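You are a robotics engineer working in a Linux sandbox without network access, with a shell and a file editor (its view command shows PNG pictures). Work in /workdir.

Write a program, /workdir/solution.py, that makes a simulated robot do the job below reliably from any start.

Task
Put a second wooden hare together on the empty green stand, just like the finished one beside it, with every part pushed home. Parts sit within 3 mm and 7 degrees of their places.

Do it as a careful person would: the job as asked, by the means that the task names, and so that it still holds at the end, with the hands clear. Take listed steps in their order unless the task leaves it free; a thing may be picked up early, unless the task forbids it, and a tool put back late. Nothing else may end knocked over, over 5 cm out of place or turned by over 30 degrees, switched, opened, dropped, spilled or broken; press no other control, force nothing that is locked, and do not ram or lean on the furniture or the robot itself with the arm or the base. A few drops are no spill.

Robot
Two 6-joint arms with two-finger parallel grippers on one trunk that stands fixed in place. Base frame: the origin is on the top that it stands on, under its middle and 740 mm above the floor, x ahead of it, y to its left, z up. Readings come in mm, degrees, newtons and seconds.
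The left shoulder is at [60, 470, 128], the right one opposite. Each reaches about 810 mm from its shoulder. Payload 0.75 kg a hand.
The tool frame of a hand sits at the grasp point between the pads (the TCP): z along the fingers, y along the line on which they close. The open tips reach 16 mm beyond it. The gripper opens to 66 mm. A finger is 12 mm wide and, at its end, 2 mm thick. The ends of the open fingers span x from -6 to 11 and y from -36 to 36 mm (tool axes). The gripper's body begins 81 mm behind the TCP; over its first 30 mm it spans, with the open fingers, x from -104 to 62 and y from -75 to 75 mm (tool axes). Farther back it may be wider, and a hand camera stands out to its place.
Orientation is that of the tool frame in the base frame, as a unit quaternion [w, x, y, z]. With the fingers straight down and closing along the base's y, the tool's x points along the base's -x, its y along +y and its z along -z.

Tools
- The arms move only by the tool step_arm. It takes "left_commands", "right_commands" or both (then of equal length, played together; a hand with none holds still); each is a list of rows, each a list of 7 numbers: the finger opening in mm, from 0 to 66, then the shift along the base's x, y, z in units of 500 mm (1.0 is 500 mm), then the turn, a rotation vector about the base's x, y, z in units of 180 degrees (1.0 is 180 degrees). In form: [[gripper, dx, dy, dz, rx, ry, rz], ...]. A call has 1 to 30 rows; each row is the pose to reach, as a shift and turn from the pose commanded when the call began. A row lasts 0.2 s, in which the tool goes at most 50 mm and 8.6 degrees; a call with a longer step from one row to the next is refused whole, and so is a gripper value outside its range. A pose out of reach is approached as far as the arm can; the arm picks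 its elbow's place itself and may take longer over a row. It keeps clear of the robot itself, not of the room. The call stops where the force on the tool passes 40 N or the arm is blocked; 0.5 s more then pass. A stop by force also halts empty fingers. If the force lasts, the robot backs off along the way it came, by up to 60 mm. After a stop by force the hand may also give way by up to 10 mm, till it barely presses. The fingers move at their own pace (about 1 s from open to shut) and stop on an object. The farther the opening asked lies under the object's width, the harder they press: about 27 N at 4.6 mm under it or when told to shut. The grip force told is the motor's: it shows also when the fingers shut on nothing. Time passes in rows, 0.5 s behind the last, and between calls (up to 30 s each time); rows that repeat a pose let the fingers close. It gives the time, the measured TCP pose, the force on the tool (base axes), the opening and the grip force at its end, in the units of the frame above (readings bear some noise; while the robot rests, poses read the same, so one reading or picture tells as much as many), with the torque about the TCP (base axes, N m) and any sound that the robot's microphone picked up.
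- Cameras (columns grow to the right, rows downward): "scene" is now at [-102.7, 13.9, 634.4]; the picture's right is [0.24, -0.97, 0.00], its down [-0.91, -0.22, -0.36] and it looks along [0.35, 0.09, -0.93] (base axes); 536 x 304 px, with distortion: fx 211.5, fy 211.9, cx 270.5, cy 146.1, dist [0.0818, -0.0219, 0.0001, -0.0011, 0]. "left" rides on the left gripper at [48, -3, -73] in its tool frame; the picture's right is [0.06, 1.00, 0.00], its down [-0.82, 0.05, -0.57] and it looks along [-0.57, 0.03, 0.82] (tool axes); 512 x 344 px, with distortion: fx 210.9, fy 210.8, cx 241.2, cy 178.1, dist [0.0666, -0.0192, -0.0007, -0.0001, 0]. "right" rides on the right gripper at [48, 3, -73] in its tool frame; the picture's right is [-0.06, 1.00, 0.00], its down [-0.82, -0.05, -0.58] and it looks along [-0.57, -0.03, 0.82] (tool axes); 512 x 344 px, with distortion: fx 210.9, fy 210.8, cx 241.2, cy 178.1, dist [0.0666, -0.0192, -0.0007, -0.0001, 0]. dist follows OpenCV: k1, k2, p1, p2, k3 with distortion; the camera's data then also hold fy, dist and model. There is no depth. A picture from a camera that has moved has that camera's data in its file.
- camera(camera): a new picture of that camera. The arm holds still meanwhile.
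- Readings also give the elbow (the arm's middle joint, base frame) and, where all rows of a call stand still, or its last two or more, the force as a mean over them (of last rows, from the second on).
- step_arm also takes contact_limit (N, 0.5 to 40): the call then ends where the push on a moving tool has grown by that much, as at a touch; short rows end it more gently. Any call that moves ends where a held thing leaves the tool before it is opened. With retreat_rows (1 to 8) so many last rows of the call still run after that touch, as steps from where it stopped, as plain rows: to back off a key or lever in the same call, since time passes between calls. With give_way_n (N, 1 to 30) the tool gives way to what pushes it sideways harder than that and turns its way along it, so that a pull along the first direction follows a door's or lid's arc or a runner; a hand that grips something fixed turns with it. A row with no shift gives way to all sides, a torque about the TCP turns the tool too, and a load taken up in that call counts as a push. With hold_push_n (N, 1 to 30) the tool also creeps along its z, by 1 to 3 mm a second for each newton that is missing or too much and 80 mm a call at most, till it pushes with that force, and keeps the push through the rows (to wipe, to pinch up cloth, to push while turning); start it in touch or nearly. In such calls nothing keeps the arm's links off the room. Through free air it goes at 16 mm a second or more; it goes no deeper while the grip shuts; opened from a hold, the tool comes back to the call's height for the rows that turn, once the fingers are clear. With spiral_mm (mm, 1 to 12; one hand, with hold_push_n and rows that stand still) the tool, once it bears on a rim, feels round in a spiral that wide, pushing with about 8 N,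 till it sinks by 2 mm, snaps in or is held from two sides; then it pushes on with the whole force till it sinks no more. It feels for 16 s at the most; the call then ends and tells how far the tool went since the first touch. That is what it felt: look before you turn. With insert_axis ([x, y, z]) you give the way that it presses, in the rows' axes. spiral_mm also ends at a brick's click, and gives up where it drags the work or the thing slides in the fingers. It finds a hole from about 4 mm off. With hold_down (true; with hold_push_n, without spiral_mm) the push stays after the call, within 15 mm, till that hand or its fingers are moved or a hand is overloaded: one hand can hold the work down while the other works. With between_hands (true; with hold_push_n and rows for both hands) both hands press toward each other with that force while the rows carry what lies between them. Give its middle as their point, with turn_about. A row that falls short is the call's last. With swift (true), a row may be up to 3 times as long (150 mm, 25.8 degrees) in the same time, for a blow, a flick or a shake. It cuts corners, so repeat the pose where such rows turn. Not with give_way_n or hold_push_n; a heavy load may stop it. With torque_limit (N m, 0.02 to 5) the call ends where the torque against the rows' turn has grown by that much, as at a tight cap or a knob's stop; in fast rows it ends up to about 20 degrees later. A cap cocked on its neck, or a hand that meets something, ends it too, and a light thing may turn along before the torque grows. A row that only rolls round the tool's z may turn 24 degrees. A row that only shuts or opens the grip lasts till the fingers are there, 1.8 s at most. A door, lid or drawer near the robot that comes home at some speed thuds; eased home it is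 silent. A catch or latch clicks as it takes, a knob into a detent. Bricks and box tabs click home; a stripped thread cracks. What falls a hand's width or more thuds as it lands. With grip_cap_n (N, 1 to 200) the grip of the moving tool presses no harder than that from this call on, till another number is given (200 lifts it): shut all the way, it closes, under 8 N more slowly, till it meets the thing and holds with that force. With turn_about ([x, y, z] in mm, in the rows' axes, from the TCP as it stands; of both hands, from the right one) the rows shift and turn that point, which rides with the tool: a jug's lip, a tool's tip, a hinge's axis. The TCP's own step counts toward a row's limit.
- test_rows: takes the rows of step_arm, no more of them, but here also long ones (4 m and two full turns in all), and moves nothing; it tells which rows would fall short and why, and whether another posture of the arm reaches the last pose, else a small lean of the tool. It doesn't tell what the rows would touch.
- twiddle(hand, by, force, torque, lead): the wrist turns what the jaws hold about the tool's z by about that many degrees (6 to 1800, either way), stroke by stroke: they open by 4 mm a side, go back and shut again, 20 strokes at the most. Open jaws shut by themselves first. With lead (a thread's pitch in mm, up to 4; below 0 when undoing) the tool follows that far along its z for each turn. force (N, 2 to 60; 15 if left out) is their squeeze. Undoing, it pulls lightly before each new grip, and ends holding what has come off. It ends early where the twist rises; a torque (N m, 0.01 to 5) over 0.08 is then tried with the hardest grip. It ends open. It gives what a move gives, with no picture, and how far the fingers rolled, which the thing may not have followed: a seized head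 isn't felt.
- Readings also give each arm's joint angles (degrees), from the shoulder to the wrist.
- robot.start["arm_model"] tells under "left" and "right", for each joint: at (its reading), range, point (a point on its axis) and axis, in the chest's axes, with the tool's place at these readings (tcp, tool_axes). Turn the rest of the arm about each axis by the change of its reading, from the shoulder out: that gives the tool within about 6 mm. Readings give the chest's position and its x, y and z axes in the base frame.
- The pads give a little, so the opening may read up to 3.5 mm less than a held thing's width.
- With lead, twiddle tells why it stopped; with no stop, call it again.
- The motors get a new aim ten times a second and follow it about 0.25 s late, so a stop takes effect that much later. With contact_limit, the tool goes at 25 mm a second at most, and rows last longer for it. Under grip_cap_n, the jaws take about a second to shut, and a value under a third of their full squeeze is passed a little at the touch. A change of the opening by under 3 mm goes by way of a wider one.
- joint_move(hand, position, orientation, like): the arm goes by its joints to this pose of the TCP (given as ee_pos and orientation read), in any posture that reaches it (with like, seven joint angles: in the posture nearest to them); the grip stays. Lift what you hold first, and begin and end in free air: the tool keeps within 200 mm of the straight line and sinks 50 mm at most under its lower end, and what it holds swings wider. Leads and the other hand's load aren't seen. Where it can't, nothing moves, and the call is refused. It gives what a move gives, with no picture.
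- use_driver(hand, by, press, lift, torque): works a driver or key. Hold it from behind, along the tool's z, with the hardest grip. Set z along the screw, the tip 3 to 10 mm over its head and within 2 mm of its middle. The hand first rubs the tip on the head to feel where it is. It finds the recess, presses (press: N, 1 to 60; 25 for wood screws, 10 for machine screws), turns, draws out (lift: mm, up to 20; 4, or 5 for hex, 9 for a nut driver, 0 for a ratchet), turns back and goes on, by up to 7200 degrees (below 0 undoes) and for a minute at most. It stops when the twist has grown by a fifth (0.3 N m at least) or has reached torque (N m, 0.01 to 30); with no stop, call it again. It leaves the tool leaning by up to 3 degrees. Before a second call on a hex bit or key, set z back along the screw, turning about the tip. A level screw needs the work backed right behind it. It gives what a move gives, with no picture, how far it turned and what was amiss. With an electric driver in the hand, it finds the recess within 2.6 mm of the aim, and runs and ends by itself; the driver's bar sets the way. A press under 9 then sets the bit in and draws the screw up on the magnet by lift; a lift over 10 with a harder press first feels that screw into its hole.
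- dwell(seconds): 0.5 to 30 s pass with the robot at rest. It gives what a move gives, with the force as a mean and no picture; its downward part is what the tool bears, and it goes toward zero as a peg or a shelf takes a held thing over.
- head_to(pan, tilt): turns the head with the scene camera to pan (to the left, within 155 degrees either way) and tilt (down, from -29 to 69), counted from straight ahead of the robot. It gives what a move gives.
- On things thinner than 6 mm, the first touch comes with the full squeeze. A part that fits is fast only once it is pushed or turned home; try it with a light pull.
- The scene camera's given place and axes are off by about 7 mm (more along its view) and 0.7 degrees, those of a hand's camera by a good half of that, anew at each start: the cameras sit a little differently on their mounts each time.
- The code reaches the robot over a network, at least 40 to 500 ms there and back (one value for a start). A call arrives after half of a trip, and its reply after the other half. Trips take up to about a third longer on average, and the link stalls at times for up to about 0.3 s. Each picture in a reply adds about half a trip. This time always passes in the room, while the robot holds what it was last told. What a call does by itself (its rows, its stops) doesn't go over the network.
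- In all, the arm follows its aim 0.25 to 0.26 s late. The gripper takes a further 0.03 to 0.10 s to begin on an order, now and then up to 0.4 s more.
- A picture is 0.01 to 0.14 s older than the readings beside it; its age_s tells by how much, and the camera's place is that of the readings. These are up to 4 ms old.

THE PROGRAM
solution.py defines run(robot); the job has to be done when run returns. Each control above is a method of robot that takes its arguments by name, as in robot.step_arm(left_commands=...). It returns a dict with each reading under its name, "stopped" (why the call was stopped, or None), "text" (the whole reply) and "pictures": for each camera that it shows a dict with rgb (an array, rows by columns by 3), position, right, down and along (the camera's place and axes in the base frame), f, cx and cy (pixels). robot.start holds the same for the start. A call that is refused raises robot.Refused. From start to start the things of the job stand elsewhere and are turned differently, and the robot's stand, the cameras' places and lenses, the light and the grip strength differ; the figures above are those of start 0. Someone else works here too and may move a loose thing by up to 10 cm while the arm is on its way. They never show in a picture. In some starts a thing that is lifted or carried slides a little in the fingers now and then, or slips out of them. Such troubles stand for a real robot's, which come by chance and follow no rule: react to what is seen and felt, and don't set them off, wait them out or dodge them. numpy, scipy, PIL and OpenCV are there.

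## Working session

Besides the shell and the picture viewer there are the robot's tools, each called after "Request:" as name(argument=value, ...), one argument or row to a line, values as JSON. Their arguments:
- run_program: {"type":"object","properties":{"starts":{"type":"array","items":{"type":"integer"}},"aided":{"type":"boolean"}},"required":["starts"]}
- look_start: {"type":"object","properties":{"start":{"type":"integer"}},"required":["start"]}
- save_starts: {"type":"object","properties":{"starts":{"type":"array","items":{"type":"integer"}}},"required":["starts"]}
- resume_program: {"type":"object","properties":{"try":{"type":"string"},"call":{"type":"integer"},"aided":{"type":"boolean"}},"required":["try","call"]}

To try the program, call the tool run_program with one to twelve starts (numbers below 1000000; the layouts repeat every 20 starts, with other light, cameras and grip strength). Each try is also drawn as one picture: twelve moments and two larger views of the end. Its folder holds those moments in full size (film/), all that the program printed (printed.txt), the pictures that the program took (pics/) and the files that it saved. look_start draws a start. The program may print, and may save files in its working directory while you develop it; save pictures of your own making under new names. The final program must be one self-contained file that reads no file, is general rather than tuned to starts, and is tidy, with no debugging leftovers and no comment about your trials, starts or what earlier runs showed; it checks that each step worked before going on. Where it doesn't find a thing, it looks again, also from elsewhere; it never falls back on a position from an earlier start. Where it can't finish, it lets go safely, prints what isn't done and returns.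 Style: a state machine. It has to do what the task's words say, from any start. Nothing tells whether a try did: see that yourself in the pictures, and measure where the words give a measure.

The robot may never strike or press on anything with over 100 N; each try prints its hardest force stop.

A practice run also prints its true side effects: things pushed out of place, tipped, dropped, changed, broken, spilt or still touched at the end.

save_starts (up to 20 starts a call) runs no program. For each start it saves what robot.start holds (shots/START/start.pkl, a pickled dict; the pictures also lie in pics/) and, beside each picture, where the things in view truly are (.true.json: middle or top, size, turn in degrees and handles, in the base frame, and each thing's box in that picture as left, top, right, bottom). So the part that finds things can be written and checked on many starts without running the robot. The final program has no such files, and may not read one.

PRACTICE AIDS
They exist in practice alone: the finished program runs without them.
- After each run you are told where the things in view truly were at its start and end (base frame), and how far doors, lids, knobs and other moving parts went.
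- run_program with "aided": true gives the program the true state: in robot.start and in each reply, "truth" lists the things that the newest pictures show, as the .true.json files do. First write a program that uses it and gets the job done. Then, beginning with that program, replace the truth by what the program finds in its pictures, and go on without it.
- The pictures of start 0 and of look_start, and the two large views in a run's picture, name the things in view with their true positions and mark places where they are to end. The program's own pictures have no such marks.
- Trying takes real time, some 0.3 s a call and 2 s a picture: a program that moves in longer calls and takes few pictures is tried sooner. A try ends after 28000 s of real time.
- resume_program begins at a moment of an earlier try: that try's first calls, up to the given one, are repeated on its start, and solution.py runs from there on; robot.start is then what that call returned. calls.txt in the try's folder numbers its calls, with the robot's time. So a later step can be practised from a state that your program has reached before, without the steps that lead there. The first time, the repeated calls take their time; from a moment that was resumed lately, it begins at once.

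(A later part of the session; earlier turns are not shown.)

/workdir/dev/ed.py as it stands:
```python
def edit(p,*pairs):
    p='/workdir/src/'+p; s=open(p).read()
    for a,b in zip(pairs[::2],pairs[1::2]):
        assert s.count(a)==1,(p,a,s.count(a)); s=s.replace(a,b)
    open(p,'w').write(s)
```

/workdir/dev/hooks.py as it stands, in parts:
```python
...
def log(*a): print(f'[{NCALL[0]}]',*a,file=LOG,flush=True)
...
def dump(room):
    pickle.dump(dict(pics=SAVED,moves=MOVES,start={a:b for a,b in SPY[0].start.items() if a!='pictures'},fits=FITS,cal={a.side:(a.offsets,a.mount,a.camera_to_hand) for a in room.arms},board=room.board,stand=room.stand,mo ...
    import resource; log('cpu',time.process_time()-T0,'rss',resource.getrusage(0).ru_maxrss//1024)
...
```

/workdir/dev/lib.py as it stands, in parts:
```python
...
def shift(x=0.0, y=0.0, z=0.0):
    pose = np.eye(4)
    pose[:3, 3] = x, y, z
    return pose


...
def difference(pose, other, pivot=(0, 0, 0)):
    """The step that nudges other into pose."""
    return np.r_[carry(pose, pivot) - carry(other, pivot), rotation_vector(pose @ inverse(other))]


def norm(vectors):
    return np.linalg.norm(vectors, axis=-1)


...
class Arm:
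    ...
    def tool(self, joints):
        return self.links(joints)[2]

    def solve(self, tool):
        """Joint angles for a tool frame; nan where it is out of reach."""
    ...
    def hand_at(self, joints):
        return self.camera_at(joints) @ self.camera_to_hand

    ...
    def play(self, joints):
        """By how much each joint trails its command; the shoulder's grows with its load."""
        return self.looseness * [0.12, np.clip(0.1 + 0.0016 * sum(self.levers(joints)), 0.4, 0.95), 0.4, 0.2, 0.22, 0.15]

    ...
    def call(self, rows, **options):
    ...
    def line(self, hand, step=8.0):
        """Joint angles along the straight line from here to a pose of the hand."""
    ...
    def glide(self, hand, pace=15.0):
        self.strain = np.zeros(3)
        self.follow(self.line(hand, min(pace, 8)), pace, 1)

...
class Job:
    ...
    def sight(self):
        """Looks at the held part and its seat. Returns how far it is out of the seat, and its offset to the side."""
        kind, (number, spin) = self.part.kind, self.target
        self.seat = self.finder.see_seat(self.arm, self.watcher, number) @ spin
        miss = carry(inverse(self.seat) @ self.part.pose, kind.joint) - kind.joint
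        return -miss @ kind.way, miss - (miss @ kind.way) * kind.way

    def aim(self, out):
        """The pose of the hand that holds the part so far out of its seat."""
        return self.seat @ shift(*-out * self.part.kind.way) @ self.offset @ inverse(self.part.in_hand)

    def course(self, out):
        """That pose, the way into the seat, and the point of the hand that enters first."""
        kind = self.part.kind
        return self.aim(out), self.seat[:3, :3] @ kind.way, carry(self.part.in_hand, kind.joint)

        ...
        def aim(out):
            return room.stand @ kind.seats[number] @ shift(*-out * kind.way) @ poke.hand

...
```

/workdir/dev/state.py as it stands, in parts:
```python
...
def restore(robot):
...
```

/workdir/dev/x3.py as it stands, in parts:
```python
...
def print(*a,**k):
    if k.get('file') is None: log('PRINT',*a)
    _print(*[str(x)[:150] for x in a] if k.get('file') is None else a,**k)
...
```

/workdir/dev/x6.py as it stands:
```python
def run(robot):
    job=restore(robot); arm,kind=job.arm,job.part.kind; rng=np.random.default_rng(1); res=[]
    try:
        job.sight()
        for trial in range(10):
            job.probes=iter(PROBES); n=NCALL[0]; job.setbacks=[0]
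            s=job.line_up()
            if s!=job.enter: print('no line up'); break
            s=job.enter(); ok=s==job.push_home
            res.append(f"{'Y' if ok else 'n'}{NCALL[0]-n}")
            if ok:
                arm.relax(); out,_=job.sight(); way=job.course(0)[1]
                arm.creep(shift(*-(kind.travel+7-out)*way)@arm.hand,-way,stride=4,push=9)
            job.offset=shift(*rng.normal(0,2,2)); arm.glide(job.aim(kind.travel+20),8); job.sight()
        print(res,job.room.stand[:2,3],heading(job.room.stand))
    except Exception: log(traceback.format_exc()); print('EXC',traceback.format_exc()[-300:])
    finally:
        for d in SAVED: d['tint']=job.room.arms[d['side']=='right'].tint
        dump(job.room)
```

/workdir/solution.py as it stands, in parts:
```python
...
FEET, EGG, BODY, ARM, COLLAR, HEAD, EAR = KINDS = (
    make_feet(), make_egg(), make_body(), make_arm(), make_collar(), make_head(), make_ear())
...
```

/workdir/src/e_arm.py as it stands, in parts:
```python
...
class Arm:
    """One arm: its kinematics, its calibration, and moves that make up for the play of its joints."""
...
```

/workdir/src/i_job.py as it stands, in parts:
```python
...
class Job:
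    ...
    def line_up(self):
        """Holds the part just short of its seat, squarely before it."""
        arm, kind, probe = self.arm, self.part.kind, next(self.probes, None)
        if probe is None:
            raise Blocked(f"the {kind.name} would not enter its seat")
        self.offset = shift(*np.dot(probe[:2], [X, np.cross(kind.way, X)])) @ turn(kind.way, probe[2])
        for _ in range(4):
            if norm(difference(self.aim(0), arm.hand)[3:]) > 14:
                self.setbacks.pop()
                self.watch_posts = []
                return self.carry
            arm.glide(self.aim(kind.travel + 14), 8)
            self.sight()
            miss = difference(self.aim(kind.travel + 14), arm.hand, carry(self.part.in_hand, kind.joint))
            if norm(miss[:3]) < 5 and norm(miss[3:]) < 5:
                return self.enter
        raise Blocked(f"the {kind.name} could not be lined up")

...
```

```bash
cd /workdir; cat src/c_parts.py | cut -c1-200 | grep -v '^ *"[A-Za-z0-9+/=]\{60,\}' | head -230; cat src/a_geometry.py
```

```text
# ---------------------------------------------------------------- the robot's own shapes
# The hand frame has the tool's axes, and its origin midway between the fingertips.

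DOWN = turn(Y, 180)
WRIST = Shape([(piece, BLACK) for piece in (
    box(-33, 20, -76, 76, -118, -94), box(20, 58, -24, 24, -128, -80),
    box(-107, -33, -32, 32, -158, -108), box(-50, 35, -40, 40, -250, -118))])
FOREARM_SHAPE = Shape([(prism(circle(48, 8), -20, 330)[:, [2, 0, 1]], BLACK)])
TRUNK = Shape([(piece, BLACK) for piece in (
    prism(circle(48, 16), 0, 46), prism(circle(34, 12), 46, 108),
    np.vstack([level(circle(24, 8), 108), level(circle(24, 8) - [130, 0], 600)]))])
ARM_BASE = Shape([(prism(circle(115, 12), 0, 30), BLACK), (prism(circle(70, 12), 30, 190), BLACK)])


@lru_cache(256)
def fingers(opening):
    """The tapered ends of both fingers, and their roots."""
    def section(side, z, x0, x1, inner, outer):
        return [[x, side * (opening / 2 + y), z] for x in (x0, x1) for y in (inner, outer)]

    ends, roots = [], []
    for side in (1, -1):
        waist = section(side, -45, -21.2, 14, 4.2, 21.3)
        ends.append((section(side, 0, -5, 5, 0, 1.7) + waist, BLACK))
        roots.append((waist + section(side, -58, -33, 25, 5, 31) + section(side, -95, -33, 25, 6, 32), BLACK))
    return Shape(ends), Shape(roots)


def hand_shapes(hand, opening):
    return [(shape, hand) for shape in (*fingers(round(opening, 1)), WRIST)]


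# ---------------------------------------------------------------- the things of the job
# A part's frame has x to the hare's front, y to its left and z up, as the part sits in the hare.

BOARD_TOP, STAND_TOP = 6.0, 22.0
RACK_SLOTS = shift(-45, 108, 19), shift(-45, 160, 19)
ANY_LEAN = range(-135, 136, 15)


@dataclass(eq=False)
class Grasp:
    hand: np.ndarray
    width: float
    cost: float


@dataclass(eq=False)
class Kind:
    name: str
    shape: Shape
    seats: list                     # its places in the stand's frame
    travel: float                   # how far it slides on or in
    grasps: list
    rests: list                     # sides that may face up, each with the cost of setting it down so
    joint: tuple = (0, 0, 0)        # the point that enters first
    way: tuple = (0, 0, -1)         # the direction in which it goes home
    turns: int = 1                  # how many turns about z fill a seat alike

    def __post_init__(self):
        self.paint, self.way = self.shape.pieces[0].paint, np.array(self.way, float)
        self.grasps = [grasp for grasp in self.grasps
                       if clearance(hand_shapes(grasp.hand, grasp.width + 3), [(self.shape, np.eye(4))], 1) > 0.8]


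def hole(x, y, z, length, width=None, facing=Z):
    return level(rectangle(x, y, length, width), z), DARK, facing, 0


def grasps(centre, across, width, depth, best_lean, leans, cost=0.0):
    """Grasps that close along a line and come from above, leaning about that line.

    The fingertips reach depth beyond the centre. A negative lean lowers the hand's camera.
    """
    result = []
    for closing in (across, -across):
        upright = frame(np.c_[np.cross(Z, closing), closing, -Z], centre)
        result += [Grasp(upright @ turn(Y, lean) @ shift(z=depth), width, cost + min(((lean - best_lean) / 30) ** 2, 8))
                   for lean in leans]
    return result


def spins(count):
    return [turn(Z, 360 * k / count) for k in range(count)]


def rolled(angles, cost=np.inf):
    """The rests of a round thing that lies on its side."""
    return [(turn(Z, angle)[:3, 0], cost) for angle in angles]


def make_stand():
    plate = prism(rounded(-48, 48, -60, 60, (30, 30, 24, 24)), BOARD_TOP, STAND_TOP)
    return Shape([(plate, GREEN), (peg(12, 12, STAND_TOP, 47, x=-10), WOOD)], [hole(20, 39.1, STAND_TOP, 8.5)])


def make_board():
    rack = rectangle(-45, 134, 26, 84)
    holders = (45, 168, 26, 32, 8.5, 8.5), (45, 112.5, 30, 24, 17.6, 9.5), (-6, -266.5, 30, 24, 17.6, 9.5)
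    blocks = [(prism(outline, BOARD_TOP, 19), WOOD) for outline in (rack, *(rectangle(*h[:4]) for h in holders))]
    slots = [(level(rectangle(*h[:2], *h[4:]), 19), DARK, Z, k) for k, h in enumerate(holders, 2)]
    return Shape([(box(-95, 95, -330, 330, 0, BOARD_TOP), GREY), *blocks], slots)


def make_feet():
    toe = rounded(13.5, 46, 3, 21, (8.4, 0.5, 0.5, 8.4), 4)
    outlines = [rounded(-15, 13.5, -21, 21, (0.5, 6.6, 6.6, 0.5), 4), toe, toe * [1, -1]]
    shape = Shape([(slab(part, 0, 9, 0.5), WHITE) for part in outlines], [hole(0, 0, 9, 12), hole(0, 0, 0, 12, facing=-Z)])
    holds = [grasp for x, cost in ((2, 0), (12, 0.7), (24, 2), (34, 3))
             for z, extra in ((1.8, 0), (3.5, 0.7), (5, 2))
             for grasp in grasps((x, 0, z), Y, 42, 0, 0, range(-45, 46, 15), cost + extra)]
    return Kind("feet", shape, [shift(-10, 0, 22)], 25, holds, [(Z, 0)])


def make_body():
    trunk = barrel((0, 6, 16, 28, 40, 50, 58, 64), (16.9, 22.75, 26.5, 27.2, 25.75, 22.75, 18, 11.7), 15, 40)
    trunk[:, 1] = trunk[:, 1].clip(-22, 22)
    y, z = (circle(1, 20) * [10.7, 12.2] + [0, 27.6]).T
    belly = np.c_[np.sqrt((27.1 - 0.0075 * (z - 25.5) ** 2) ** 2 - y ** 2), y, z]
    sides = [(level(rectangle(0, 42, 8), 22 * side)[:, [0, 2, 1]], DARK, side * Y, 0) for side in (1, -1)]
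    shape = Shape([(trunk, BROWN), (peg(10, 10, 64, 84), WOOD), (ball((-28, 0, 16), 8.05, 20), WHITE)],
                  [hole(0, 0, 0, 12, facing=-Z), (belly, WHITE, unit(belly * [1, 1, 0]), 0), *sides])
    holds = grasps((0, 0, 36), Y, 44, 8, -15, ANY_LEAN)
    for angle in range(-30, 31, 15):
        holds += grasps((0, 0, 33), turn(Z, angle)[:3, 0], 54, 5, 0, ANY_LEAN, 4)
    rests = [(Z, 0), (Y, 1), (-Y, 1), (-X, 3)] + rolled((0, 45, 135, 225, 315))
    return Kind("body", shape, [shift(-10, 0, 31)], 16, holds, rests)


def make_collar():
    wing = np.array([[x, y, side * z] for x in (13.5, 20.9) for y, z in ((0, 1.2), (13, 3.75)) for side in (1, -1)])
    shape = Shape([(piece, RED) for piece in (slab(circle(15), -4, 4, 1), wing, wing * [1, -1, 1], ball((19.8, 0, 0), 3))],
                  [hole(0, 0, 4, 10), hole(0, 0, -4, 10, facing=-Z)])
    holds = [grasp for angle in (0, -15, 15) for z, extra in ((-2.3, 0), (-1, 0.7), (0.5, 2))
             for grasp in grasps((0, 0, z), turn(Z, angle)[:3, 1], 30, 0, 0, range(-45, 46, 15), extra + abs(angle) / 8)]
    holds += [grasp for z, extra in ((-2.3, 3), (-1, 4)) for grasp in grasps((3, 0, z), X, 36, 0, 0, range(-45, 46, 15), extra)]
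    return Kind("collar", shape, [shift(-10, 0, 99)], 20, holds, [(Z, 0)], (0, 0, -4))


def make_head():
    pieces = [(barrel(np.linspace(0, 34, 5), (14.5, 21.35, 22.8, 21.55, 15.95), 11, 40), BROWN),
              (ball((22.3, 0, 15), 2.9), PINK)]
    for side in (1, -1):
        pieces += [(ball((20.9, 3.8 * side, 10.7), np.array([2.8, 5.3, 3.7])), WHITE),
                   (ball((20.1, 8.7 * side, 22), np.array([1.85, 1.85, 2.4])), DARK)]
    shape = Shape(pieces, [hole(0, 0, 0, 10, facing=-Z), hole(0, 9.5, 34, 6, 8), hole(0, -9.5, 34, 6, 8)])
    holds = [grasp for angle in range(-45, 46, 15)
             for grasp in grasps((0, 0, 18), turn(Z, angle)[:3, 1], 46, 8, -15, ANY_LEAN, abs(angle) / 45)]
    holds += [grasp for angle in (-30, 0, 30) for grasp in grasps((1, 0, 18), turn(Z, angle)[:3, 0], 48, 6, 0, ANY_LEAN, 8)]
    rests = [(Z, 0), (-Z, 1), (X, 6)] + rolled(range(60, 360, 60))
    return Kind("head", shape, [shift(-10, 0, 103)], 12, holds, rests)


def make_ear():
    def leaf(profile):
        return np.array(profile + [(-y, z) for y, z in profile[::-1]])

    blade = leaf([(5.8, 0), (7.95, 25), (7.5, 32), (2.7, 50.1), (0.7, 52)])
    inside = leaf([(2.1, 7.7), (4.5, 27.2), (3.8, 33), (0.9, 44.6)])
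    shape = Shape([(slab(blade, -2.95, 2.95, 0.6)[:, [2, 0, 1]], BROWN), (peg(5.8, 8, 0, -11), WOOD)],
                  [(level(inside, 3)[:, [2, 0, 1]], PINK, X, 0)])
    holds = grasps((0, 0, 28), X, 6, 8, -15, range(-60, 61, 15)) + grasps((0, 0, 28), Y, 16, 8, -15, range(-60, 61, 15), 1)
    for x, (z, width, cost) in product((-1.5, 1.5), ((28, 16, 3), (36, 13.5, 4))):
        holds += grasps((x, 0, z), Y, width, 0, 0, [lean for lean in ANY_LEAN if abs(lean) > 15], cost)
    # An ear that lies on its face is turned over by leaning it back on its peg, from where it sinks on to its back.
    rests = [(X, 0), (-X, 0), (Z + 0.35 * X, 15)]
    return Kind("ear", shape, [shift(-10, -9.5, 137), shift(-10, 9.5, 137)], 11, holds, rests, (0, 0, -11))


def make_arm():
    plate = rounded(-8.55, 8.55, -30.8, 9, (8, 8, 4.6, 4.6), 4)
    plate[:, 0] *= np.interp(plate[:, 1], (-26, 1), (0.925, 1))
    shape = Shape([(slab(plate, 0, 8.8, 0.6)[:, [0, 2, 1]], BROWN), (peg(8, 8, 0, -12)[:, [0, 2, 1]], WOOD)])
    leans = [side * lean for side in (1, -1) for lean in (40, 45, 50, *range(60, 151, 15))]
    holds = grasps((0, 4.4, -25), Y, 9, 2, 0, leans, 4) + grasps((0, -1.6, 0), Y, 21, 3, 0, leans, 6)
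    for y, side in ((6, 1), (4, -1)):
        for grasp in grasps((0, y, -7), X, 17, 0, 0, range(-75, 76, 15)):
            outward = np.degrees(np.arcsin(-grasp.hand[1, 2]))
            if (outward + 1) * side > 0:
                holds.append(Grasp(grasp.hand, grasp.width, min(((outward - 30) / 30) ** 2, 3) + (grasp.hand[1, 0] < 0)))
    seats = [shift(-10, 22, 73), shift(-10, -22, 73) @ turn(Z, 180)]
    rests = [(Z, 2), (X, 0), (-X, 0), (-Y, 0), (Y + 0.45 * Z, 0)]
    return Kind("arm", shape, seats, 12, holds, rests, (0, -12, 0), (0, -1, 0))


def make_egg_peg():
    """The egg's peg, with the creases between its faces as marks."""
    crease = [[4, 4, 0], [4, 4, -9.5], [3.999, 4, -9.5]]
    return Shape([(np.vstack([prism(rectangle(0, 0, 8), 0, -9.5), level(rectangle(0, 0, 7), -10)]), WOOD)],
                 [(carry(spin, crease), OAK, spin[:3, :3] @ unit(X + Y), 0) for spin in spins(4)])


def make_egg():
    profile = CubicSpline((0, 3.3, 8.4, 15, 21.7, 28.4, 33.4), np.square((5.9, 9.7, 12, 12.95, 11.85, 8.6, 2)))
    bands = (0, 1.5, 4, 7, 10.7), (10.7, 13.1), (13.1, 16, 19), (19, 21.2), (21.2, 24, 26.5, 28.8, 30.8, 32.2, 33.1, 33.4)
    pieces = [(turned(band, np.sqrt(profile(band)), 28), (BLUE, WHITE)[k % 2]) for k, band in enumerate(bands)]
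    shape = Shape(pieces + [(EGG_PEG.points[EGG_PEG.pieces[0].corners], WOOD)])
    holds = [grasp for angle in range(0, 180, 15)
             for grasp in grasps((0, 0, 15), turn(Z, angle)[:3, 1], 26, 7, -30, (-120, -90, *range(-60, 61, 15), 90, 120))]
    rests = [(Z, 2)] + rolled((0,), 10) + rolled((30, 60))
    return Kind("egg", shape, [shift(20, 39, 21.7)], 10, holds, rests, (0, 0, -10), turns=4)


STAND, BOARD, EGG_PEG = make_stand(), make_board(), make_egg_peg()
FEET, EGG, BODY, ARM, COLLAR, HEAD, EAR = KINDS = (
    make_feet(), make_egg(), make_body(), make_arm(), make_collar(), make_head(), make_ear())
NEEDS = {BODY: FEET, ARM: BODY, COLLAR: BODY, HEAD: COLLAR, EAR: HEAD}
HOSTS = {ARM: BODY, COLLAR: BODY, HEAD: BODY, EAR: HEAD}
EGG_SHELL = Shape([(EGG.shape.points[piece.corners], piece.paint) for piece in EGG.shape.pieces[:-1]])
UNKNOWN_PART = Shape([(prism(circle(32, 12), 0, 90), BROWN)])


def assembly(fitted):
    """The stand with these seats filled: pairs of a kind and the number of its seat."""
    return joined([(STAND, np.eye(4))] + [(kind.shape, kind.seats[number]) for kind, number in fitted])


FINISHED_HARE = assembly([(kind, number) for kind in KINDS for number in range(len(kind.seats))])


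def pokes():
    """Poses of the shut hand, in an arm's frame, in which the fingertips touch the arm's outer face."""
    hands = [shift(z=-5) @ turn(Z, swing) @ turn(X, -lean) @ DOWN @ spin
             for swing in (-30, 0, 30) for lean in (45, 60) for spin in spins(4)]
    return [Grasp(shift(y=ARM.shape.high[1] - carry(hand, fingers(0)[0].points)[:, 1].min()) @ hand, 0, 0) for hand in hands]
"""Puts the second wooden hare together on the empty green stand.

Lengths are in mm, angles in degrees, and poses are 4 x 4 matrices in the base frame.
"""
import copy
from collections import Counter, namedtuple
from dataclasses import dataclass
from functools import cached_property, lru_cache
from itertools import islice, product
from operator import itemgetter

import cv2
import numpy as np
from scipy.interpolate import CubicSpline
from scipy.linalg import block_diag
from scipy.ndimage import gaussian_filter, gaussian_filter1d, maximum_filter, uniform_filter1d
from scipy.optimize import least_squares
from scipy.spatial import ConvexHull
from scipy.spatial.transform import Rotation
from scipy.special import softmax

# ---------------------------------------------------------------- geometry

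X, Y, Z = np.eye(3)


def shift(x=0.0, y=0.0, z=0.0):
    pose = np.eye(4)
    pose[:3, 3] = x, y, z
    return pose


def turn(axis, degrees):
    pose = np.eye(4)
    pose[:3, :3] = cv2.Rodrigues(np.asarray(axis, float) * np.radians(degrees))[0]
    return pose


def frame(rotation, origin):
    pose = shift(*origin)
    pose[:3, :3] = rotation
    return pose


def inverse(pose):
    return frame(pose[:3, :3].T, -pose[:3, :3].T @ pose[:3, 3])


def carry(pose, points):
    return np.asarray(points) @ pose[:3, :3].T + pose[:3, 3]


def rotation_vector(matrix):
    return Rotation.from_matrix(matrix[:3, :3]).as_rotvec(degrees=True)


def nudge(pose, step, pivot=(0, 0, 0)):
    """The pose shifted by step[:3] and turned by step[3:] about a point of its own."""
    rotation = turn(step[3:], 1)[:3, :3] @ pose[:3, :3]
    return frame(rotation, carry(pose, pivot) + step[:3] - rotation @ pivot)


def difference(pose, other, pivot=(0, 0, 0)):
    """The step that nudges other into pose."""
    return np.r_[carry(pose, pivot) - carry(other, pivot), rotation_vector(pose @ inverse(other))]


def norm(vectors):
    return np.linalg.norm(vectors, axis=-1)


def unit(vectors):
    return vectors / np.maximum(norm(vectors), 1e-9)[..., None]


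def angle_between(a, b):
    return np.degrees(np.arccos(np.clip(unit(a) @ unit(b), -1, 1)))


def heading(pose):
    return np.degrees(np.arctan2(pose[1, 0], pose[0, 0]))


def levelled(pose):
    return shift(*pose[:2, 3]) @ turn(Z, heading(pose))
```

```bash
cd /workdir/dev; python sm.py 026 | grep -i -E "arm|start" | cut -c1-260 | head -60; grep -E "STAT|PRINT" ../runs/029_start32/log.txt ../runs/030_start27/log.txt
```

```text
--- 026_start20
 [474] arm A 6.4(0.3) J1.24/0.51
 [581] arm A 9.1(0.2) J0.77/0.73
--- 026_start23
 [344] arm !the fingers did not get round the  recover
 [356] arm !the fingers did not get round the  recover
 [374] arm !the fingers did not get round the  recover
 [386] arm !stopped in row 18 (right hand): th recover
 [391] arm !the fingers did not get round the  recover
 [403] arm !stopped in row 15 (right hand): th recover
 [408] arm !the fingers did not get round the  recover
 [420] arm !stopped in row 18 (right hand): th recover
 [425] arm !the fingers did not get round the  recover
 [437] arm !the fingers did not get round the  recover
 [459] arm !the fingers did not get round the  recover
 [471] arm !stopped in row 17 (right hand): th recover
 [476] arm !the fingers did not get round the  recover
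 [488] arm !stopped in row 2 (right hand): the recover
 [495] arm set_down let_go
 [523] arm set_down let_go
 [740] ear A 3.6(0.7) J-0.18/0.59 review !Not done: arm not fitted, arm not 
--- 026_start25
 [296] arm set_down let_go
 [327] arm set_down let_go
 [355] arm A 11.6(3.2)x 7.1(0.6) J1.25/0.66
 [434] arm A 12.0(1.5)x <ente 1,5,-0> 11.7(1.4)x 8.2(0.9) <push 0,7,-2> J0.62/0.67
--- 026_start26
 [283] arm set_down let_go
 [313] arm set_down let_go
 [341] arm A 6.9(0.3) J0.24/0.73
 [394] arm set_down let_go
 [423] arm A 7.9(0.7) J1.55/0.60
--- 026_start27
 [359] arm A 6.8(0.7) J0.34/0.59
 [441] arm A 11.7(2.9)x 11.7(3.6)x 11.7(2.2)x 11.6(2.9)x 10.7(0.4)x 6.5(0.4) J0.36/0.68
--- 026_start28
--- 026_start32
 [303] arm A 11.4(2.8)x <ente 1,5,-1> 11.5(2.6)x 11.5(3.6)x <ente 5,5,6> 11.8(5.0)x 6.8(0.3) J0.70/0.65
 [484] arm A 6.1(0.3) J0.40/0.66
--- 026_start35
 [289] arm A 8.8(0.3) J0.90/0.72
 [336] arm set_down let_go
 [362] arm A 6.3(0.4) J0.82/0.59
--- 026_start38
 [335] arm set_down let_go
 [370] arm A 11.2(1.2)x 7.1(0.8) J0.23/0.70
 [455] arm set_down let_go
 [484] arm A 8.5(0.5) J0.43/0.68
--- 026_start7
 [269] arm A 8.6(0.3) J0.97/0.76
 [322] arm A 6.5(0.2) J0.36/0.71
../runs/029_start32/log.txt:[173] STAT (2, 0.4) 32 mean [-0.25 -0.19  0.26  0.31  0.22] rms [1.57 1.6  0.59 0.53 0.45]
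../runs/029_start32/log.txt:[173] STAT (1.3, 0.22) 23 mean [-0.16 -0.33  0.85  0.43  0.37] rms [0.78 1.79 1.17 0.53 0.42]
../runs/029_start32/log.txt:[173] STAT (2, 0.2) 31 mean [-0.13 -0.14  1.1   0.08  0.11] rms [0.8  0.87 1.33 0.4  0.35]
../runs/029_start32/log.txt:[173] STAT (3, 0.22) 21 mean [-0.16 -0.34  0.77  0.47  0.43] rms [0.89 1.39 1.02 0.6  0.55]
../runs/029_start32/log.txt:[381] PRINT ['n26', 'n18', 'n18', 'Y18', 'Y17', 'Y22', 'Y17', 'Y17'] [193.22  94.08] -3.669479025081859
../runs/030_start27/log.txt:[188] STAT (2, 0.4) 32 mean [-0.06 -0.06  0.51  0.07  0.08] rms [1.27 1.23 0.64 0.48 0.34]
../runs/030_start27/log.txt:[188] STAT (1.3, 0.22) 43 mean [-0.22 -0.38  0.61  0.04 -0.33] rms [0.93 1.49 0.99 0.66 0.53]
../runs/030_start27/log.txt:[188] STAT (2, 0.2) 28 mean [ 0.13 -0.12  1.02 -0.14 -0.12] rms [0.97 0.94 1.19 0.51 0.37]
../runs/030_start27/log.txt:[188] STAT (3, 0.22) 19 mean [ 0.35 -0.07  0.69  0.06 -0.07] rms [0.98 1.32 0.94 0.6  0.37]
../runs/030_start27/log.txt:[385] PRINT ['Y20', 'n17', 'Y16', 'Y19', 'Y22', 'n17', 'n18', 'n18'] [243.41  41.3 ] -3.2107381114993303
```

```bash
cd /workdir/dev; cat > x9.py <<'EOF'
def run(robot):
    job=restore(robot); arm,kind=job.arm,job.part.kind; rng=np.random.default_rng(1); res=[]
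    try:
        job.sight(); stats={}; EXTRA['tr']=[]
        for trial in range(4):
          for var in ((2.2,.5,9),(2.2,.8,.7),(3,.6,1.2),(1.7,.4,.5)):
            job.offset=shift(rng.normal(0,1.),0,rng.normal(0,1.)); arm.glide(job.aim(kind.travel+36),8); arm.glide(job.aim(kind.travel+27),8)
            job.offset=np.eye(4); hand,way,point=job.course(kind.travel+7); line=[]; tr=[]
            for k in range(16):
                d=difference(hand,arm.hand,point); left=d[:3]@way; aside=d[:3]-left*way
                line.append(np.r_[left,-d[0],-d[2],d[3:]])
                if left<0.7: break
                c=var[1]*aside; c=c*min(1,var[2]/max(norm(c),1e-6))
                want=var[0]*way+c
                J=np.array([difference(arm.hand_at(arm.solve(shift(*e)@arm.tool(arm.joints))),arm.hand,point)[:3] for e in np.eye(3)]).T
                t=np.linalg.solve(J,want); q=arm.joints; dq=arm.solve(shift(*t)@arm.tool(q))-q
                arm.call([np.r_[t,0,0,0]]); tr.append((q,t,dq,arm.joints-q,d,want))
            arm.lag=np.sign(dq)*arm.play(arm.joints)
            EXTRA['tr'].append((var,tr))
            log(var,' '.join(f'{l[0]:.0f}:{l[1]:.1f},{l[2]:.1f}' for l in line)); stats.setdefault(var,[]).extend(line[-4:])
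        for var,l in stats.items(): l=np.array(l); log('STAT',var,len(l),'mean',l[:,1:].mean(0),'rms',np.sqrt((l[:,1:]**2).mean(0)))
    except Exception: log(traceback.format_exc()); print('EXC',traceback.format_exc()[-300:])
    finally:
        for d in SAVED: d['tint']=job.room.arms[d['side']=='right'].tint
        dump(job.room)
EOF
python build.py hooks.py x3.py state.py x9.py; cat build.py
```

```text
import glob,sys
src=''.join(open(f).read().rstrip()+'\n\n\n' for f in sorted(glob.glob('/workdir/src/[a-z]_*.py')))
open('/workdir/dev/lib.py','w').write(src.rstrip()+'\n')
if len(sys.argv)>1:
    extra=''.join(open('/workdir/dev/'+f).read()+'\n\n' for f in sys.argv[1:] if f!='final')
    open('/workdir/solution.py','w').write((src+extra).rstrip()+'\n')
```

Request:
resume_program(
  try="026_start32",
  call=320,
  aided=true,
)

```text
start 32: the program ran to its end; ended at 776 s after 190 calls; force stops 0; side effects: wh arm is still touched; picture: runs/032_start32/film.png
truly, at the start (base frame, mm): hare feet middle [347.0, -73.0, 5.0], turned 158.0 degrees; hare body middle [33.0, -202.0, 28.0], turned -82.0 degrees; hare arm middle [189.0, -245.0, 26.0], turned 66.0 degrees; hare arm middle [268.0, 153.0, 26.0], turned -130.0 degrees; bow collar middle [256.0, -154.0, 10.0], turned -133.0 degrees; hare head middle [123.0, -76.0, 23.0], turned 12.0 degrees; hare ear middle [150.0, 178.0, 39.0], turned 90.0 degrees; hare ear middle [150.0, 230.0, 39.0], turned 90.0 degrees; peg egg middle [275.0, 10.0, 28.0], turned 43.0 degrees; hare stand middle [190.0, 70.0, 27.0], turned 90.0 degrees; project board middle [195.0, 70.0, 10.0], turned 90.0 degrees; finished wooden hare middle [190.0, 332.0, 98.0], turned 90.0 degrees
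truly, at the end (base frame, mm): hare feet middle [195.0, 75.0, 27.0], turned 89.0 degrees; hare body middle [175.0, 76.0, 73.0], turned 89.0 degrees; hare arm middle [179.0, 37.0, 63.0], turned -91.0 degrees; hare arm middle [268.0, 153.0, 26.0], turned -130.0 degrees; bow collar middle [256.0, -154.0, 10.0], turned -133.0 degrees; hare head middle [173.0, -69.0, 23.0], turned 16.0 degrees; hare ear middle [150.0, 178.0, 39.0], turned 90.0 degrees; hare ear middle [150.0, 230.0, 39.0], turned 90.0 degrees; peg egg middle [209.0, 115.0, 33.0], turned 1.0 degrees; hare stand middle [189.0, 76.0, 27.0], turned 90.0 degrees; project board middle [195.0, 70.0, 10.0], turned 90.0 degrees; finished wooden hare middle [190.0, 332.0, 98.0], turned 90.0 degrees
```

```bash
cd /workdir/dev; grep -vE "hare|held|joint|sight" ../runs/032_start32/log.txt | cut -c1-230
```

```text
[14] (2.2, 0.5, 9) 20:-1.5,2.1 18:-1.1,0.4 16:-0.7,0.5 14:-0.5,0.2 11:-0.3,-0.8 10:0.1,0.3 8:0.6,-0.3 5:0.8,-0.6 3:-0.2,0.4 1:-1.0,-0.1 -2:-0.2,-0.2
[26] (2.2, 0.8, 0.7) 20:0.4,-0.6 19:0.5,-0.4 16:-0.5,-0.7 14:-0.3,0.0 12:-0.0,0.7 10:0.3,-0.8 8:0.6,0.5 6:-1.3,-0.1 4:-0.8,-0.0 1:-0.4,0.0 -0:0.1,-0.2
[35] (3, 0.6, 1.2) 20:-0.3,1.5 18:-0.4,-0.7 16:-0.3,0.4 12:0.4,0.3 9:0.6,0.1 6:-0.3,-0.1 3:0.3,-0.6 -1:0.5,-0.2
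[49] (1.7, 0.4, 0.5) 20:0.5,1.0 18:0.9,-0.1 17:1.2,0.8 16:1.8,0.6 15:2.5,0.3 12:2.7,0.6 11:1.5,0.7 9:2.0,0.4 7:0.9,-0.3 6:1.4,0.2 3:-0.3,-0.2 1:0.3,0.5 -0:0.2,0.2
[61] (2.2, 0.5, 9) 20:0.6,1.1 19:1.0,0.7 17:0.6,-0.5 15:-0.3,0.2 13:-0.1,0.0 10:-0.8,0.0 8:-0.4,-0.1 6:0.1,-0.6 3:0.4,0.3 1:-0.5,0.0 -1:0.2,-0.5
[72] (2.2, 0.8, 0.7) 21:0.4,0.7 19:0.5,-0.4 17:-0.7,0.5 14:-0.5,0.0 12:-0.3,0.1 9:0.2,0.1 7:0.0,0.7 4:0.0,0.3 2:-0.6,-0.0 0:-0.1,-0.2
[82] (3, 0.6, 1.2) 22:1.6,-0.0 18:0.4,-0.1 16:-0.7,-0.3 13:-0.2,-0.2 10:-0.2,-0.1 6:0.1,0.4 3:-0.5,-0.1 1:0.0,-0.6 -2:0.3,0.1
[96] (1.7, 0.4, 0.5) 20:1.6,0.8 19:1.8,0.9 17:2.7,0.7 16:2.7,0.2 15:2.5,-0.3 13:1.7,-0.6 12:1.1,0.1 10:1.3,-0.1 8:1.7,-0.2 6:0.2,0.2 4:0.7,0.0 2:0.1,0.4 1:0.4,0.0
[108] (2.2, 0.5, 9) 20:-0.2,0.7 19:0.1,-0.2 17:0.2,-0.3 15:0.4,-0.1 13:-0.6,0.0 10:-0.5,0.2 9:-0.3,-0.3 7:0.1,-0.4 5:-0.3,0.3 3:-0.3,0.4 0:0.3,0.7
[120] (2.2, 0.8, 0.7) 21:2.5,0.2 19:1.6,0.4 16:0.5,-0.2 14:-0.6,-0.1 12:-0.4,1.2 10:0.1,-0.0 8:0.4,-0.6 6:-0.6,0.3 4:-0.1,0.0 1:0.5,0.7 -1:0.8,-0.5
[129] (3, 0.6, 1.2) 20:-1.0,0.7 18:-0.2,-0.4 15:0.6,-0.5 12:2.0,0.1 8:0.9,-0.1 6:1.3,0.5 3:0.3,0.2 -0:0.2,-0.5
[143] (1.7, 0.4, 0.5) 20:-0.8,0.7 19:-0.1,0.7 17:-0.2,0.5 15:-0.0,0.3 13:0.3,0.8 12:0.4,0.8 10:-0.4,-0.2 8:0.1,-0.3 7:-1.0,-0.8 5:-0.6,-0.1 3:-0.2,0.0 2:0.3,-0.2 1:0.5,0.5
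[155] (2.2, 0.5, 9) 20:1.9,-1.4 18:2.5,-0.6 16:2.9,-0.1 14:0.6,0.1 12:-0.4,0.1 10:0.1,-0.0 7:-0.0,-0.5 6:0.7,0.1 3:-0.2,-0.2 1:0.2,-0.3 -1:-0.4,-0.5
[166] (2.2, 0.8, 0.7) 20:1.6,0.4 17:0.8,0.3 15:-0.1,-0.1 12:0.0,0.5 10:0.1,-0.3 7:-0.6,0.4 5:0.2,0.1 3:0.2,0.0 1:-0.3,-0.6 -1:0.1,0.4
[175] (3, 0.6, 1.2) 20:-0.4,0.7 17:0.7,-0.3 14:1.9,0.6 11:2.3,0.1 9:1.2,-1.2 5:0.5,-0.4 2:1.2,0.7 -1:0.3,0.0
[190] (1.7, 0.4, 0.5) 20:-2.7,-0.0 19:-2.1,-0.1 17:-1.2,-0.2 15:-0.8,0.3 13:-0.1,0.4 12:0.4,0.8 10:0.5,-0.2 9:1.5,-0.3 8:1.6,-0.9 5:0.8,-0.9 4:1.3,-0.1 2:0.2,0.6 1:-0.3,0.2 -1:-0.1,-0.5
[190] STAT (2.2, 0.5, 9) 16 mean [-0.02 -0.06  0.13 -0.07 -0.09] rms [0.44 0.4  0.19 0.25 0.15]
[190] STAT (2.2, 0.8, 0.7) 16 mean [-0.13  0.07 -0.04 -0.03  0.23] rms [0.52 0.35 0.19 0.11 0.26]
[190] STAT (3, 0.6, 1.2) 16 mean [ 0.43 -0.11  0.19 -0.19  0.16] rms [0.65 0.48 0.32 0.23 0.33]
[190] STAT (1.7, 0.4, 0.5) 16 mean [ 0.26  0.13  0.02 -0.07  0.16] rms [0.59 0.32 0.1  0.25 0.39]
[190] cpu 1.7181238339999998 rss 157
```

```bash
cd /workdir/dev; python sm.py 026 | grep -v -E " arm " | cut -c1-200 | head -120; grep -n "creep\|thread" ../src/*.py | cut -c1-170
```

```text
--- 026_start20
 [168] feet A 19.1(0.4) J0.23/0.63
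 [244] egg A 4.1(0.5) J-0.14/0.62
 [318] body set_down let_go
 [356] body A 12.2(0.1) J0.22/0.58
 [659] collar A 14.2(0.0) J0.22/0.58 !stopped in row 7 (left hand): the  recover
 [719] head A 6.4(0.8) J0.10/0.66
 [820] ear A 5.9(0.7) J-0.34/0.74
 [915] ear A 6.0(0.5) J0.03/0.77 review review !The hare is complete.
--- 026_start23
 [110] feet A 21.1(0.3) J0.40/0.67
 [175] egg A 5.7(0.7) J-0.25/0.57
 [228] body set_down let_go
 [258] body set_down let_go
 [286] body A 9.6(0.8) J0.19/0.51
 [550] collar A 14.5(0.4) J-0.05/0.52
 [611] head A 4.0(0.7) J0.19/0.64
 [670] ear A 2.1(1.1) J0.01/0.68
--- 026_start25
 [108] feet A A 20.4(0.7) J0.21/0.63
 [178] egg A 5.4(0.8) J-0.13/0.63
 [235] body A 11.3(0.9) J-0.23/0.43
 [560] collar A 12.7(0.4) J0.30/0.56
 [621] head A 4.9(0.3) J0.37/0.67
 [681] ear A 5.2(0.3) J-0.15/0.69
 [743] ear A 6.3(1.1) J-0.31/0.61 review review !The hare is complete.
--- 026_start26
 [103] feet A 17.9(0.4) <chec 1,-5,0> J0.56/0.73
 [164] egg A 4.6(0.7) J-0.51/0.57
 [222] body A 12.1(1.0) J0.05/0.52
 [470] collar A 16.1(0.9) J0.20/0.54
 [526] head A 5.8(0.7) J0.24/0.62
 [584] ear A 6.1(0.4) J-0.06/0.76
 [648] ear A 3.3(0.8) J0.13/0.73 review review !The hare is complete.
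--- 026_start27
 [108] feet A 20.5(0.5) J0.30/0.68
 [204] egg A 3.2(0.8) J-0.23/0.64
 [300] body A 12.1(0.4) J0.21/0.56
 [662] collar A 15.3(1.3) J-0.02/0.61
 [736] head A 6.6(0.3) J0.07/0.71
 [793] ear A 5.5(0.6) J-0.30/0.68
 [854] ear !the grip missed the ear recover
 [874] ear A 5.8(1.0) J0.07/0.74 review review review !The hare is complete.
--- 026_start28
 [130] egg A 4.4(0.6) J-0.20/0.52 review !Not done: feet not fitted, body no
--- 026_start32
 [103] feet A 20.8(0.7) J0.31/0.65
 [165] egg A 3.9(0.4) J-0.14/0.62
 [220] body set_down let_go
 [249] body A 12.1(0.5) J0.67/0.56
 [540] collar A 15.3(0.5) J0.13/0.59
 [596] head A 7.1(0.5) J0.36/0.62
 [653] ear A 5.2(0.4) J-0.32/0.76
 [714] ear A 6.2(0.6) J0.07/0.64 review review !The hare is complete.
--- 026_start35
 [103] feet A 19.0(0.3) J0.33/0.74
 [164] egg A 2.9(0.7) J-0.36/0.61
 [229] body A 6.7(0.1) J0.17/0.57
 [410] collar A 14.0(1.5) J-0.13/0.56
 [475] head A 6.1(0.2) J0.12/0.66
 [532] ear A 3.8(0.2) J-0.29/0.82
 [592] ear A 10.6(1.6)x 4.1(0.4) J-0.02/0.70 review review !The hare is complete.
--- 026_start38
 [98] feet A 19.1(0.7) J0.44/0.70
 [159] egg set_down let_go
 [188] egg gone
 [200] egg A A 5.7(0.3) J-0.17/0.60
 [274] body A 11.1(0.4) J0.34/0.51
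 [534] collar A 15.5(1.4) J-0.14/0.56
 [593] head A 7.5(0.2) J0.26/0.65
 [650] ear A 6.1(0.8) J0.14/0.67
 [714] ear A 6.9(0.3) J-0.26/0.71 review review !The hare is complete.
--- 026_start7
 [102] feet A 18.9(0.4) J0.41/0.71
 [160] egg A 5.0(0.5) J-0.15/0.64
 [211] body A 11.1(0.3) J0.21/0.58
 [376] collar A 13.0(0.2) J0.51/0.60
 [427] head A 8.3(0.7) J0.23/0.66
 [488] ear A 10.6(1.5)x 4.0(0.4) J0.01/0.78
 [588] ear A 2.4(1.2) J-0.28/0.67 review review review !The hare is complete.
../src/e_arm.py:187:    def thread(self, hand, way, point, depth, push):
../src/e_arm.py:197:            return self.creep(shift(*depth * way) @ hand, way, point, push=push)
../src/e_arm.py:219:    def creep(self, hand, way, point=(0, 0, 0), stride=2.0, push=3.5, spread=0.4):
../src/i_job.py:98:        if arm.creep(hand, hand[:3, 2], stride=4, push=4, spread=0.5) > 2.5:
../src/i_job.py:124:        if arm.creep(shift(*(kind.travel + 6) * way) @ arm.hand, way, stride=4, push=9) > 5:
../src/i_job.py:142:        arm.creep(shift(z=-12) @ self.seat @ inverse(part.in_hand), -Z, push=2.5, spread=0.8)
../src/i_job.py:150:            arm.creep(shift(z=-8) @ resting_place @ inverse(part.in_hand), -Z, stride=5, push=2.5, spread=1)
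../src/i_job.py:234:            arm.thread(*self.course(kind.travel), depth, push)
../src/i_job.py:248:            self.arm.creep(*self.course(-2 if self.part.kind.way[2] else -1), stride=3, push=3, spread=0.7)
../src/i_job.py:313:        arm.creep(aim(-0.7 - 0.7 * self.tries[entry]), seat[:3, :3] @ kind.way, spread=0.8)
```

```bash
cd /workdir/dev; grep -n "HOVER =\|APPROACH =\|APPROACH, " ../src/*.py | head -3; python - <<'EOF'
from ed import edit
edit('e_arm.py','''            return self.creep(shift(*depth * way) @ hand, way, point, push=push)
''','''            return self.feed(hand, way, point, depth, push)
''','''    def creep(self, hand, way, point=(0, 0, 0), stride=2.0, push=3.5, spread=0.4):
''','''    def feed(self, hand, way, point, depth, push):
        """Threads by plain shifts, which the arm follows more evenly than steps with a turn in them."""
        miss, behind, start = difference(hand, self.hand, point)[:3], 0.0, self.joints
        for _ in range(20):
            left = miss @ way
            if left < 0.8 - depth or behind > (push if self.force @ way < -3.5 else push + 4):
                break
            step = 2.2 * way + 0.55 * (miss - left * way) * (left > -1)
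            self.call([np.r_[(self.tool(self.line(shift(*step) @ self.hand)[-1]) - self.tool(self.joints))[:3, 3], 0, 0, 0]])
            miss = difference(hand, self.hand, point)[:3]
            done = left - miss @ way
            behind = behind / 3 if done > 1.3 else behind + 2.2 - done
        self.lag = np.where(np.abs(self.joints - start) > 0.1, np.sign(self.joints - start) * self.play(self.joints), self.lag)
        self.strain = behind * way

    def creep(self, hand, way, point=(0, 0, 0), stride=2.0, push=3.5, spread=0.4):
''')
edit('i_job.py','''        for _ in range(4):
            if norm(difference(self.aim(0), arm.hand)[3:]) > 14:''','''        before = kind.travel + (20 if kind is ARM else 14)
        for _ in range(4):
            if norm(difference(self.aim(0), arm.hand)[3:]) > 14:''','''            arm.glide(self.aim(kind.travel + 14), 8)
            self.sight()
            miss = difference(self.aim(kind.travel + 14), arm.hand,''','''            arm.glide(self.aim(before), 8)
            self.sight()
            miss = difference(self.aim(before), arm.hand,''')
EOF
cat >> hooks.py <<'EOF'
_feed=Arm.feed
def feed(self,hand,way,point,depth,push):
    f=self.call; line=[]
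    def g(rows,**k):
        r=f(rows,**k); d=difference(self.hand,hand,point); s=d[:3]-(d[:3]@way)*way
        line.append(f"{-d[:3]@way:.1f}/{s[0]:.1f},{s[2]:.1f}/F{-self.force@way:.0f}"); return r
    self.call=g
    try: _feed(self,hand,way,point,depth,push)
    finally: del self.call
    log('   feed',depth,' '.join(line),f'strain {norm(self.strain):.1f}')
Arm.feed=feed
EOF
sed -e 's/job.offset=shift(\*rng.normal(0,2,2)); arm.glide(job.aim(kind.travel+20),8)/job.offset=shift(rng.normal(0,2),0,rng.normal(0,2)); arm.glide(job.aim(kind.travel+28),8)/' x6.py > x10.py; grep -n "28" x10.py; python build.py hooks.py x3.py state.py x10.py; grep -n "^HOVER\|^APPROACH" ../solution.py
```

```text
../src/g_planner.py:3:APPROACH = 45.0
../src/g_planner.py:4:HOVER = 20.0
14:            job.offset=shift(rng.normal(0,2),0,rng.normal(0,2)); arm.glide(job.aim(kind.travel+28),8); job.sight()
1309:APPROACH = 45.0
1310:HOVER = 20.0
```

Request:
resume_program(
  try="026_start32",
  call=320,
  aided=true,
)

```text
start 32: the program ran to its end; ended at 798 s after 290 calls; force stops 0; side effects: wh arm is still touched; picture: runs/033_start32/film.png
truly, at the start (base frame, mm): hare feet middle [347.0, -73.0, 5.0], turned 158.0 degrees; hare body middle [33.0, -202.0, 28.0], turned -82.0 degrees; hare arm middle [189.0, -245.0, 26.0], turned 66.0 degrees; hare arm middle [268.0, 153.0, 26.0], turned -130.0 degrees; bow collar middle [256.0, -154.0, 10.0], turned -133.0 degrees; hare head middle [123.0, -76.0, 23.0], turned 12.0 degrees; hare ear middle [150.0, 178.0, 39.0], turned 90.0 degrees; hare ear middle [150.0, 230.0, 39.0], turned 90.0 degrees; peg egg middle [275.0, 10.0, 28.0], turned 43.0 degrees; hare stand middle [190.0, 70.0, 27.0], turned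 90.0 degrees; project board middle [195.0, 70.0, 10.0], turned 90.0 degrees; finished wooden hare middle [190.0, 332.0, 98.0], turned 90.0 degrees
truly, at the end (base frame, mm): hare feet middle [196.0, 87.0, 27.0], turned 88.0 degrees; hare body middle [176.0, 88.0, 73.0], turned 87.0 degrees; hare arm middle [177.0, 26.0, 62.0], turned -93.0 degrees; hare arm middle [268.0, 153.0, 26.0], turned -130.0 degrees; bow collar middle [256.0, -154.0, 10.0], turned -133.0 degrees; hare head middle [173.0, -69.0, 23.0], turned 16.0 degrees; hare ear middle [150.0, 178.0, 39.0], turned 90.0 degrees; hare ear middle [150.0, 230.0, 39.0], turned 90.0 degrees; peg egg middle [211.0, 126.0, 33.0], turned -1.0 degrees; project board middle [195.0, 70.0, 10.0], turned 90.0 degrees; hare stand middle [190.0, 87.0, 27.0], turned 89.0 degrees; finished wooden hare middle [190.0, 332.0, 98.0], turned 90.0 degrees
['Y24', 'Y18', 'Y18', 'Y18', 'Y19', 'Y18', 'Y22', 'Y19', 'Y18', 'Y18'] [193.12  88.78] -2.6846220051440306
```

Request:
resume_program(
  try="026_start27",
  call=460,
  aided=true,
)

```text
start 27: the program ran to its end; ended at 1240 s after 285 calls; force stops 0; side effects: wh arm is still touched; picture: runs/034_start27/film.png
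truly, at the start (base frame, mm): hare feet middle [383.0, -24.0, 5.0], turned 52.0 degrees; hare body middle [73.0, -244.0, 42.0], turned 46.0 degrees; hare arm middle [170.0, -179.0, 26.0], turned 76.0 degrees; hare arm middle [213.0, -114.0, 26.0], turned 95.0 degrees; bow collar middle [262.0, -306.0, 10.0], turned 9.0 degrees; hare head middle [290.0, -146.0, 23.0], turned 106.0 degrees; hare ear middle [200.0, 128.0, 39.0], turned 90.0 degrees; hare ear middle [200.0, 180.0, 39.0], turned 90.0 degrees; peg egg middle [82.0, -16.0, 22.0], turned 156.0 degrees; hare stand middle [240.0, 20.0, 27.0], turned 90.0 degrees; project board middle [245.0, 20.0, 10.0], turned 90.0 degrees; finished wooden hare middle [240.0, 282.0, 98.0], turned 90.0 degrees
truly, at the end (base frame, mm): hare feet middle [249.0, 31.0, 27.0], turned 88.0 degrees; hare body middle [229.0, 31.0, 73.0], turned 89.0 degrees; hare arm middle [233.0, -30.0, 63.0], turned -92.0 degrees; hare arm middle [234.0, 53.0, 62.0], turned 89.0 degrees; bow collar middle [263.0, -306.0, 10.0], turned 9.0 degrees; hare head middle [290.0, -146.0, 23.0], turned 106.0 degrees; hare ear middle [200.0, 128.0, 39.0], turned 90.0 degrees; hare ear middle [200.0, 180.0, 39.0], turned 90.0 degrees; peg egg middle [264.0, 70.0, 33.0], turned -2.0 degrees; hare stand middle [243.0, 31.0, 27.0], turned 90.0 degrees; project board middle [245.0, 20.0, 10.0], turned 90.0 degrees; finished wooden hare middle [240.0, 282.0, 98.0], turned 90.0 degrees
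['Y19', 'Y18', 'Y21', 'Y19', 'Y18', 'Y18', 'Y18', 'Y22', 'Y18', 'Y18'] [244.33  31.11] -1.5877565789345054
```

```bash
cd /workdir/dev; export OMP_NUM_THREADS=1; python build.py hooks.py x3.py; head -30 fake.py | cut -c1-200; (time python fake.py 9) 2>&1 | tail -8
```

```text
"""Offline smoke test: python fake.py LAYOUT [slip=CALL] ; runs /workdir/solution.py (dev build) on a crude kinematic fake in /tmp/fake_LAYOUT"""
import sys,os,pickle,json,importlib.util
n=int(sys.argv[1]); OPT=dict(a.split('=') for a in sys.argv[2:])
os.makedirs(f'/workdir/runs/fake_start{n}',exist_ok=True); os.chdir(f'/workdir/runs/fake_start{n}')
import sim; from sim import *
spec=importlib.util.spec_from_file_location('sol','/workdir/solution.py'); sol=importlib.util.module_from_spec(spec); spec.loader.exec_module(sol)
COL=np.array([[58, 103, 51], [127, 47, 43], [95, 64, 43], [190, 156, 66], [191, 188, 188], [84, 90, 101], [30, 28, 20], [144, 94, 105], [36, 35, 34], [116, 118, 101], [146, 125, 97]],float)
rng=np.random.default_rng(n)
class Fake:
    class Refused(Exception): pass
    def __init__(s):
        s.start=FakeRobot(n).start; s.room=make_room(n); s.t=0; s.calls=0
        for p in s.room.loose: p.pose=p.pose if p.kind is EAR else s.room.laid(p.kind.shape,p.pose)
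        for p in s.room.loose:
            if p.kind is EAR: p.pose=min((s.room.board@k for k in RACK_SLOTS),key=lambda T:norm(T[:3,3]-p.pose[:3,3]))
        s.arms={a.side:a for a in s.room.arms}
        for a in s.room.arms: a.read(s.start); a.cmd=a.tool(a.joints-a.sag(a.joints)); a.held=None; a.f=np.zeros(3)
        s.head=Picture(s.start['pictures']['scene']).pose; s.pan=s.start['head pan, tilt'][0]; s.head0=(s.head,s.pan)
    def reply(s,stopped=None):
        r=dict(stopped=stopped,text='',time=s.t)
        for k,a in s.arms.items():
            T=a.tool(a.joints); r[k+'_ee_pos']=T[:3,3]; r[k+'_orientation']=np.roll(Rotation.from_matrix(T[:3,:3]).as_quat(),1)
            r[k+'_joint angles']=np.insert(a.joints,2,0); r[k+'_gripper_width']=a.opening; r[k+'_force']=a.f
        return r
    def seat(s,p):
        for seat in p.kind.seats:
            for sp in spins(p.kind.turns):
                T=s.room.stand@seat@sp; d=difference(p.pose,T); way=T[:3,:3]@p.kind.way; out=-d[:3]@way
                if out<p.kind.travel and norm(np.cross(d[:3],way))<12 and norm(d[3:])<46: yield T,way,out,norm(np.cross(d[:3],way))<1.3 and norm(d[3:])<4
    def step_arm(s,**k):
Still running in the background as job /tmp/bash_jobs.1000/435ef0b057ba (pid 2770).
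```

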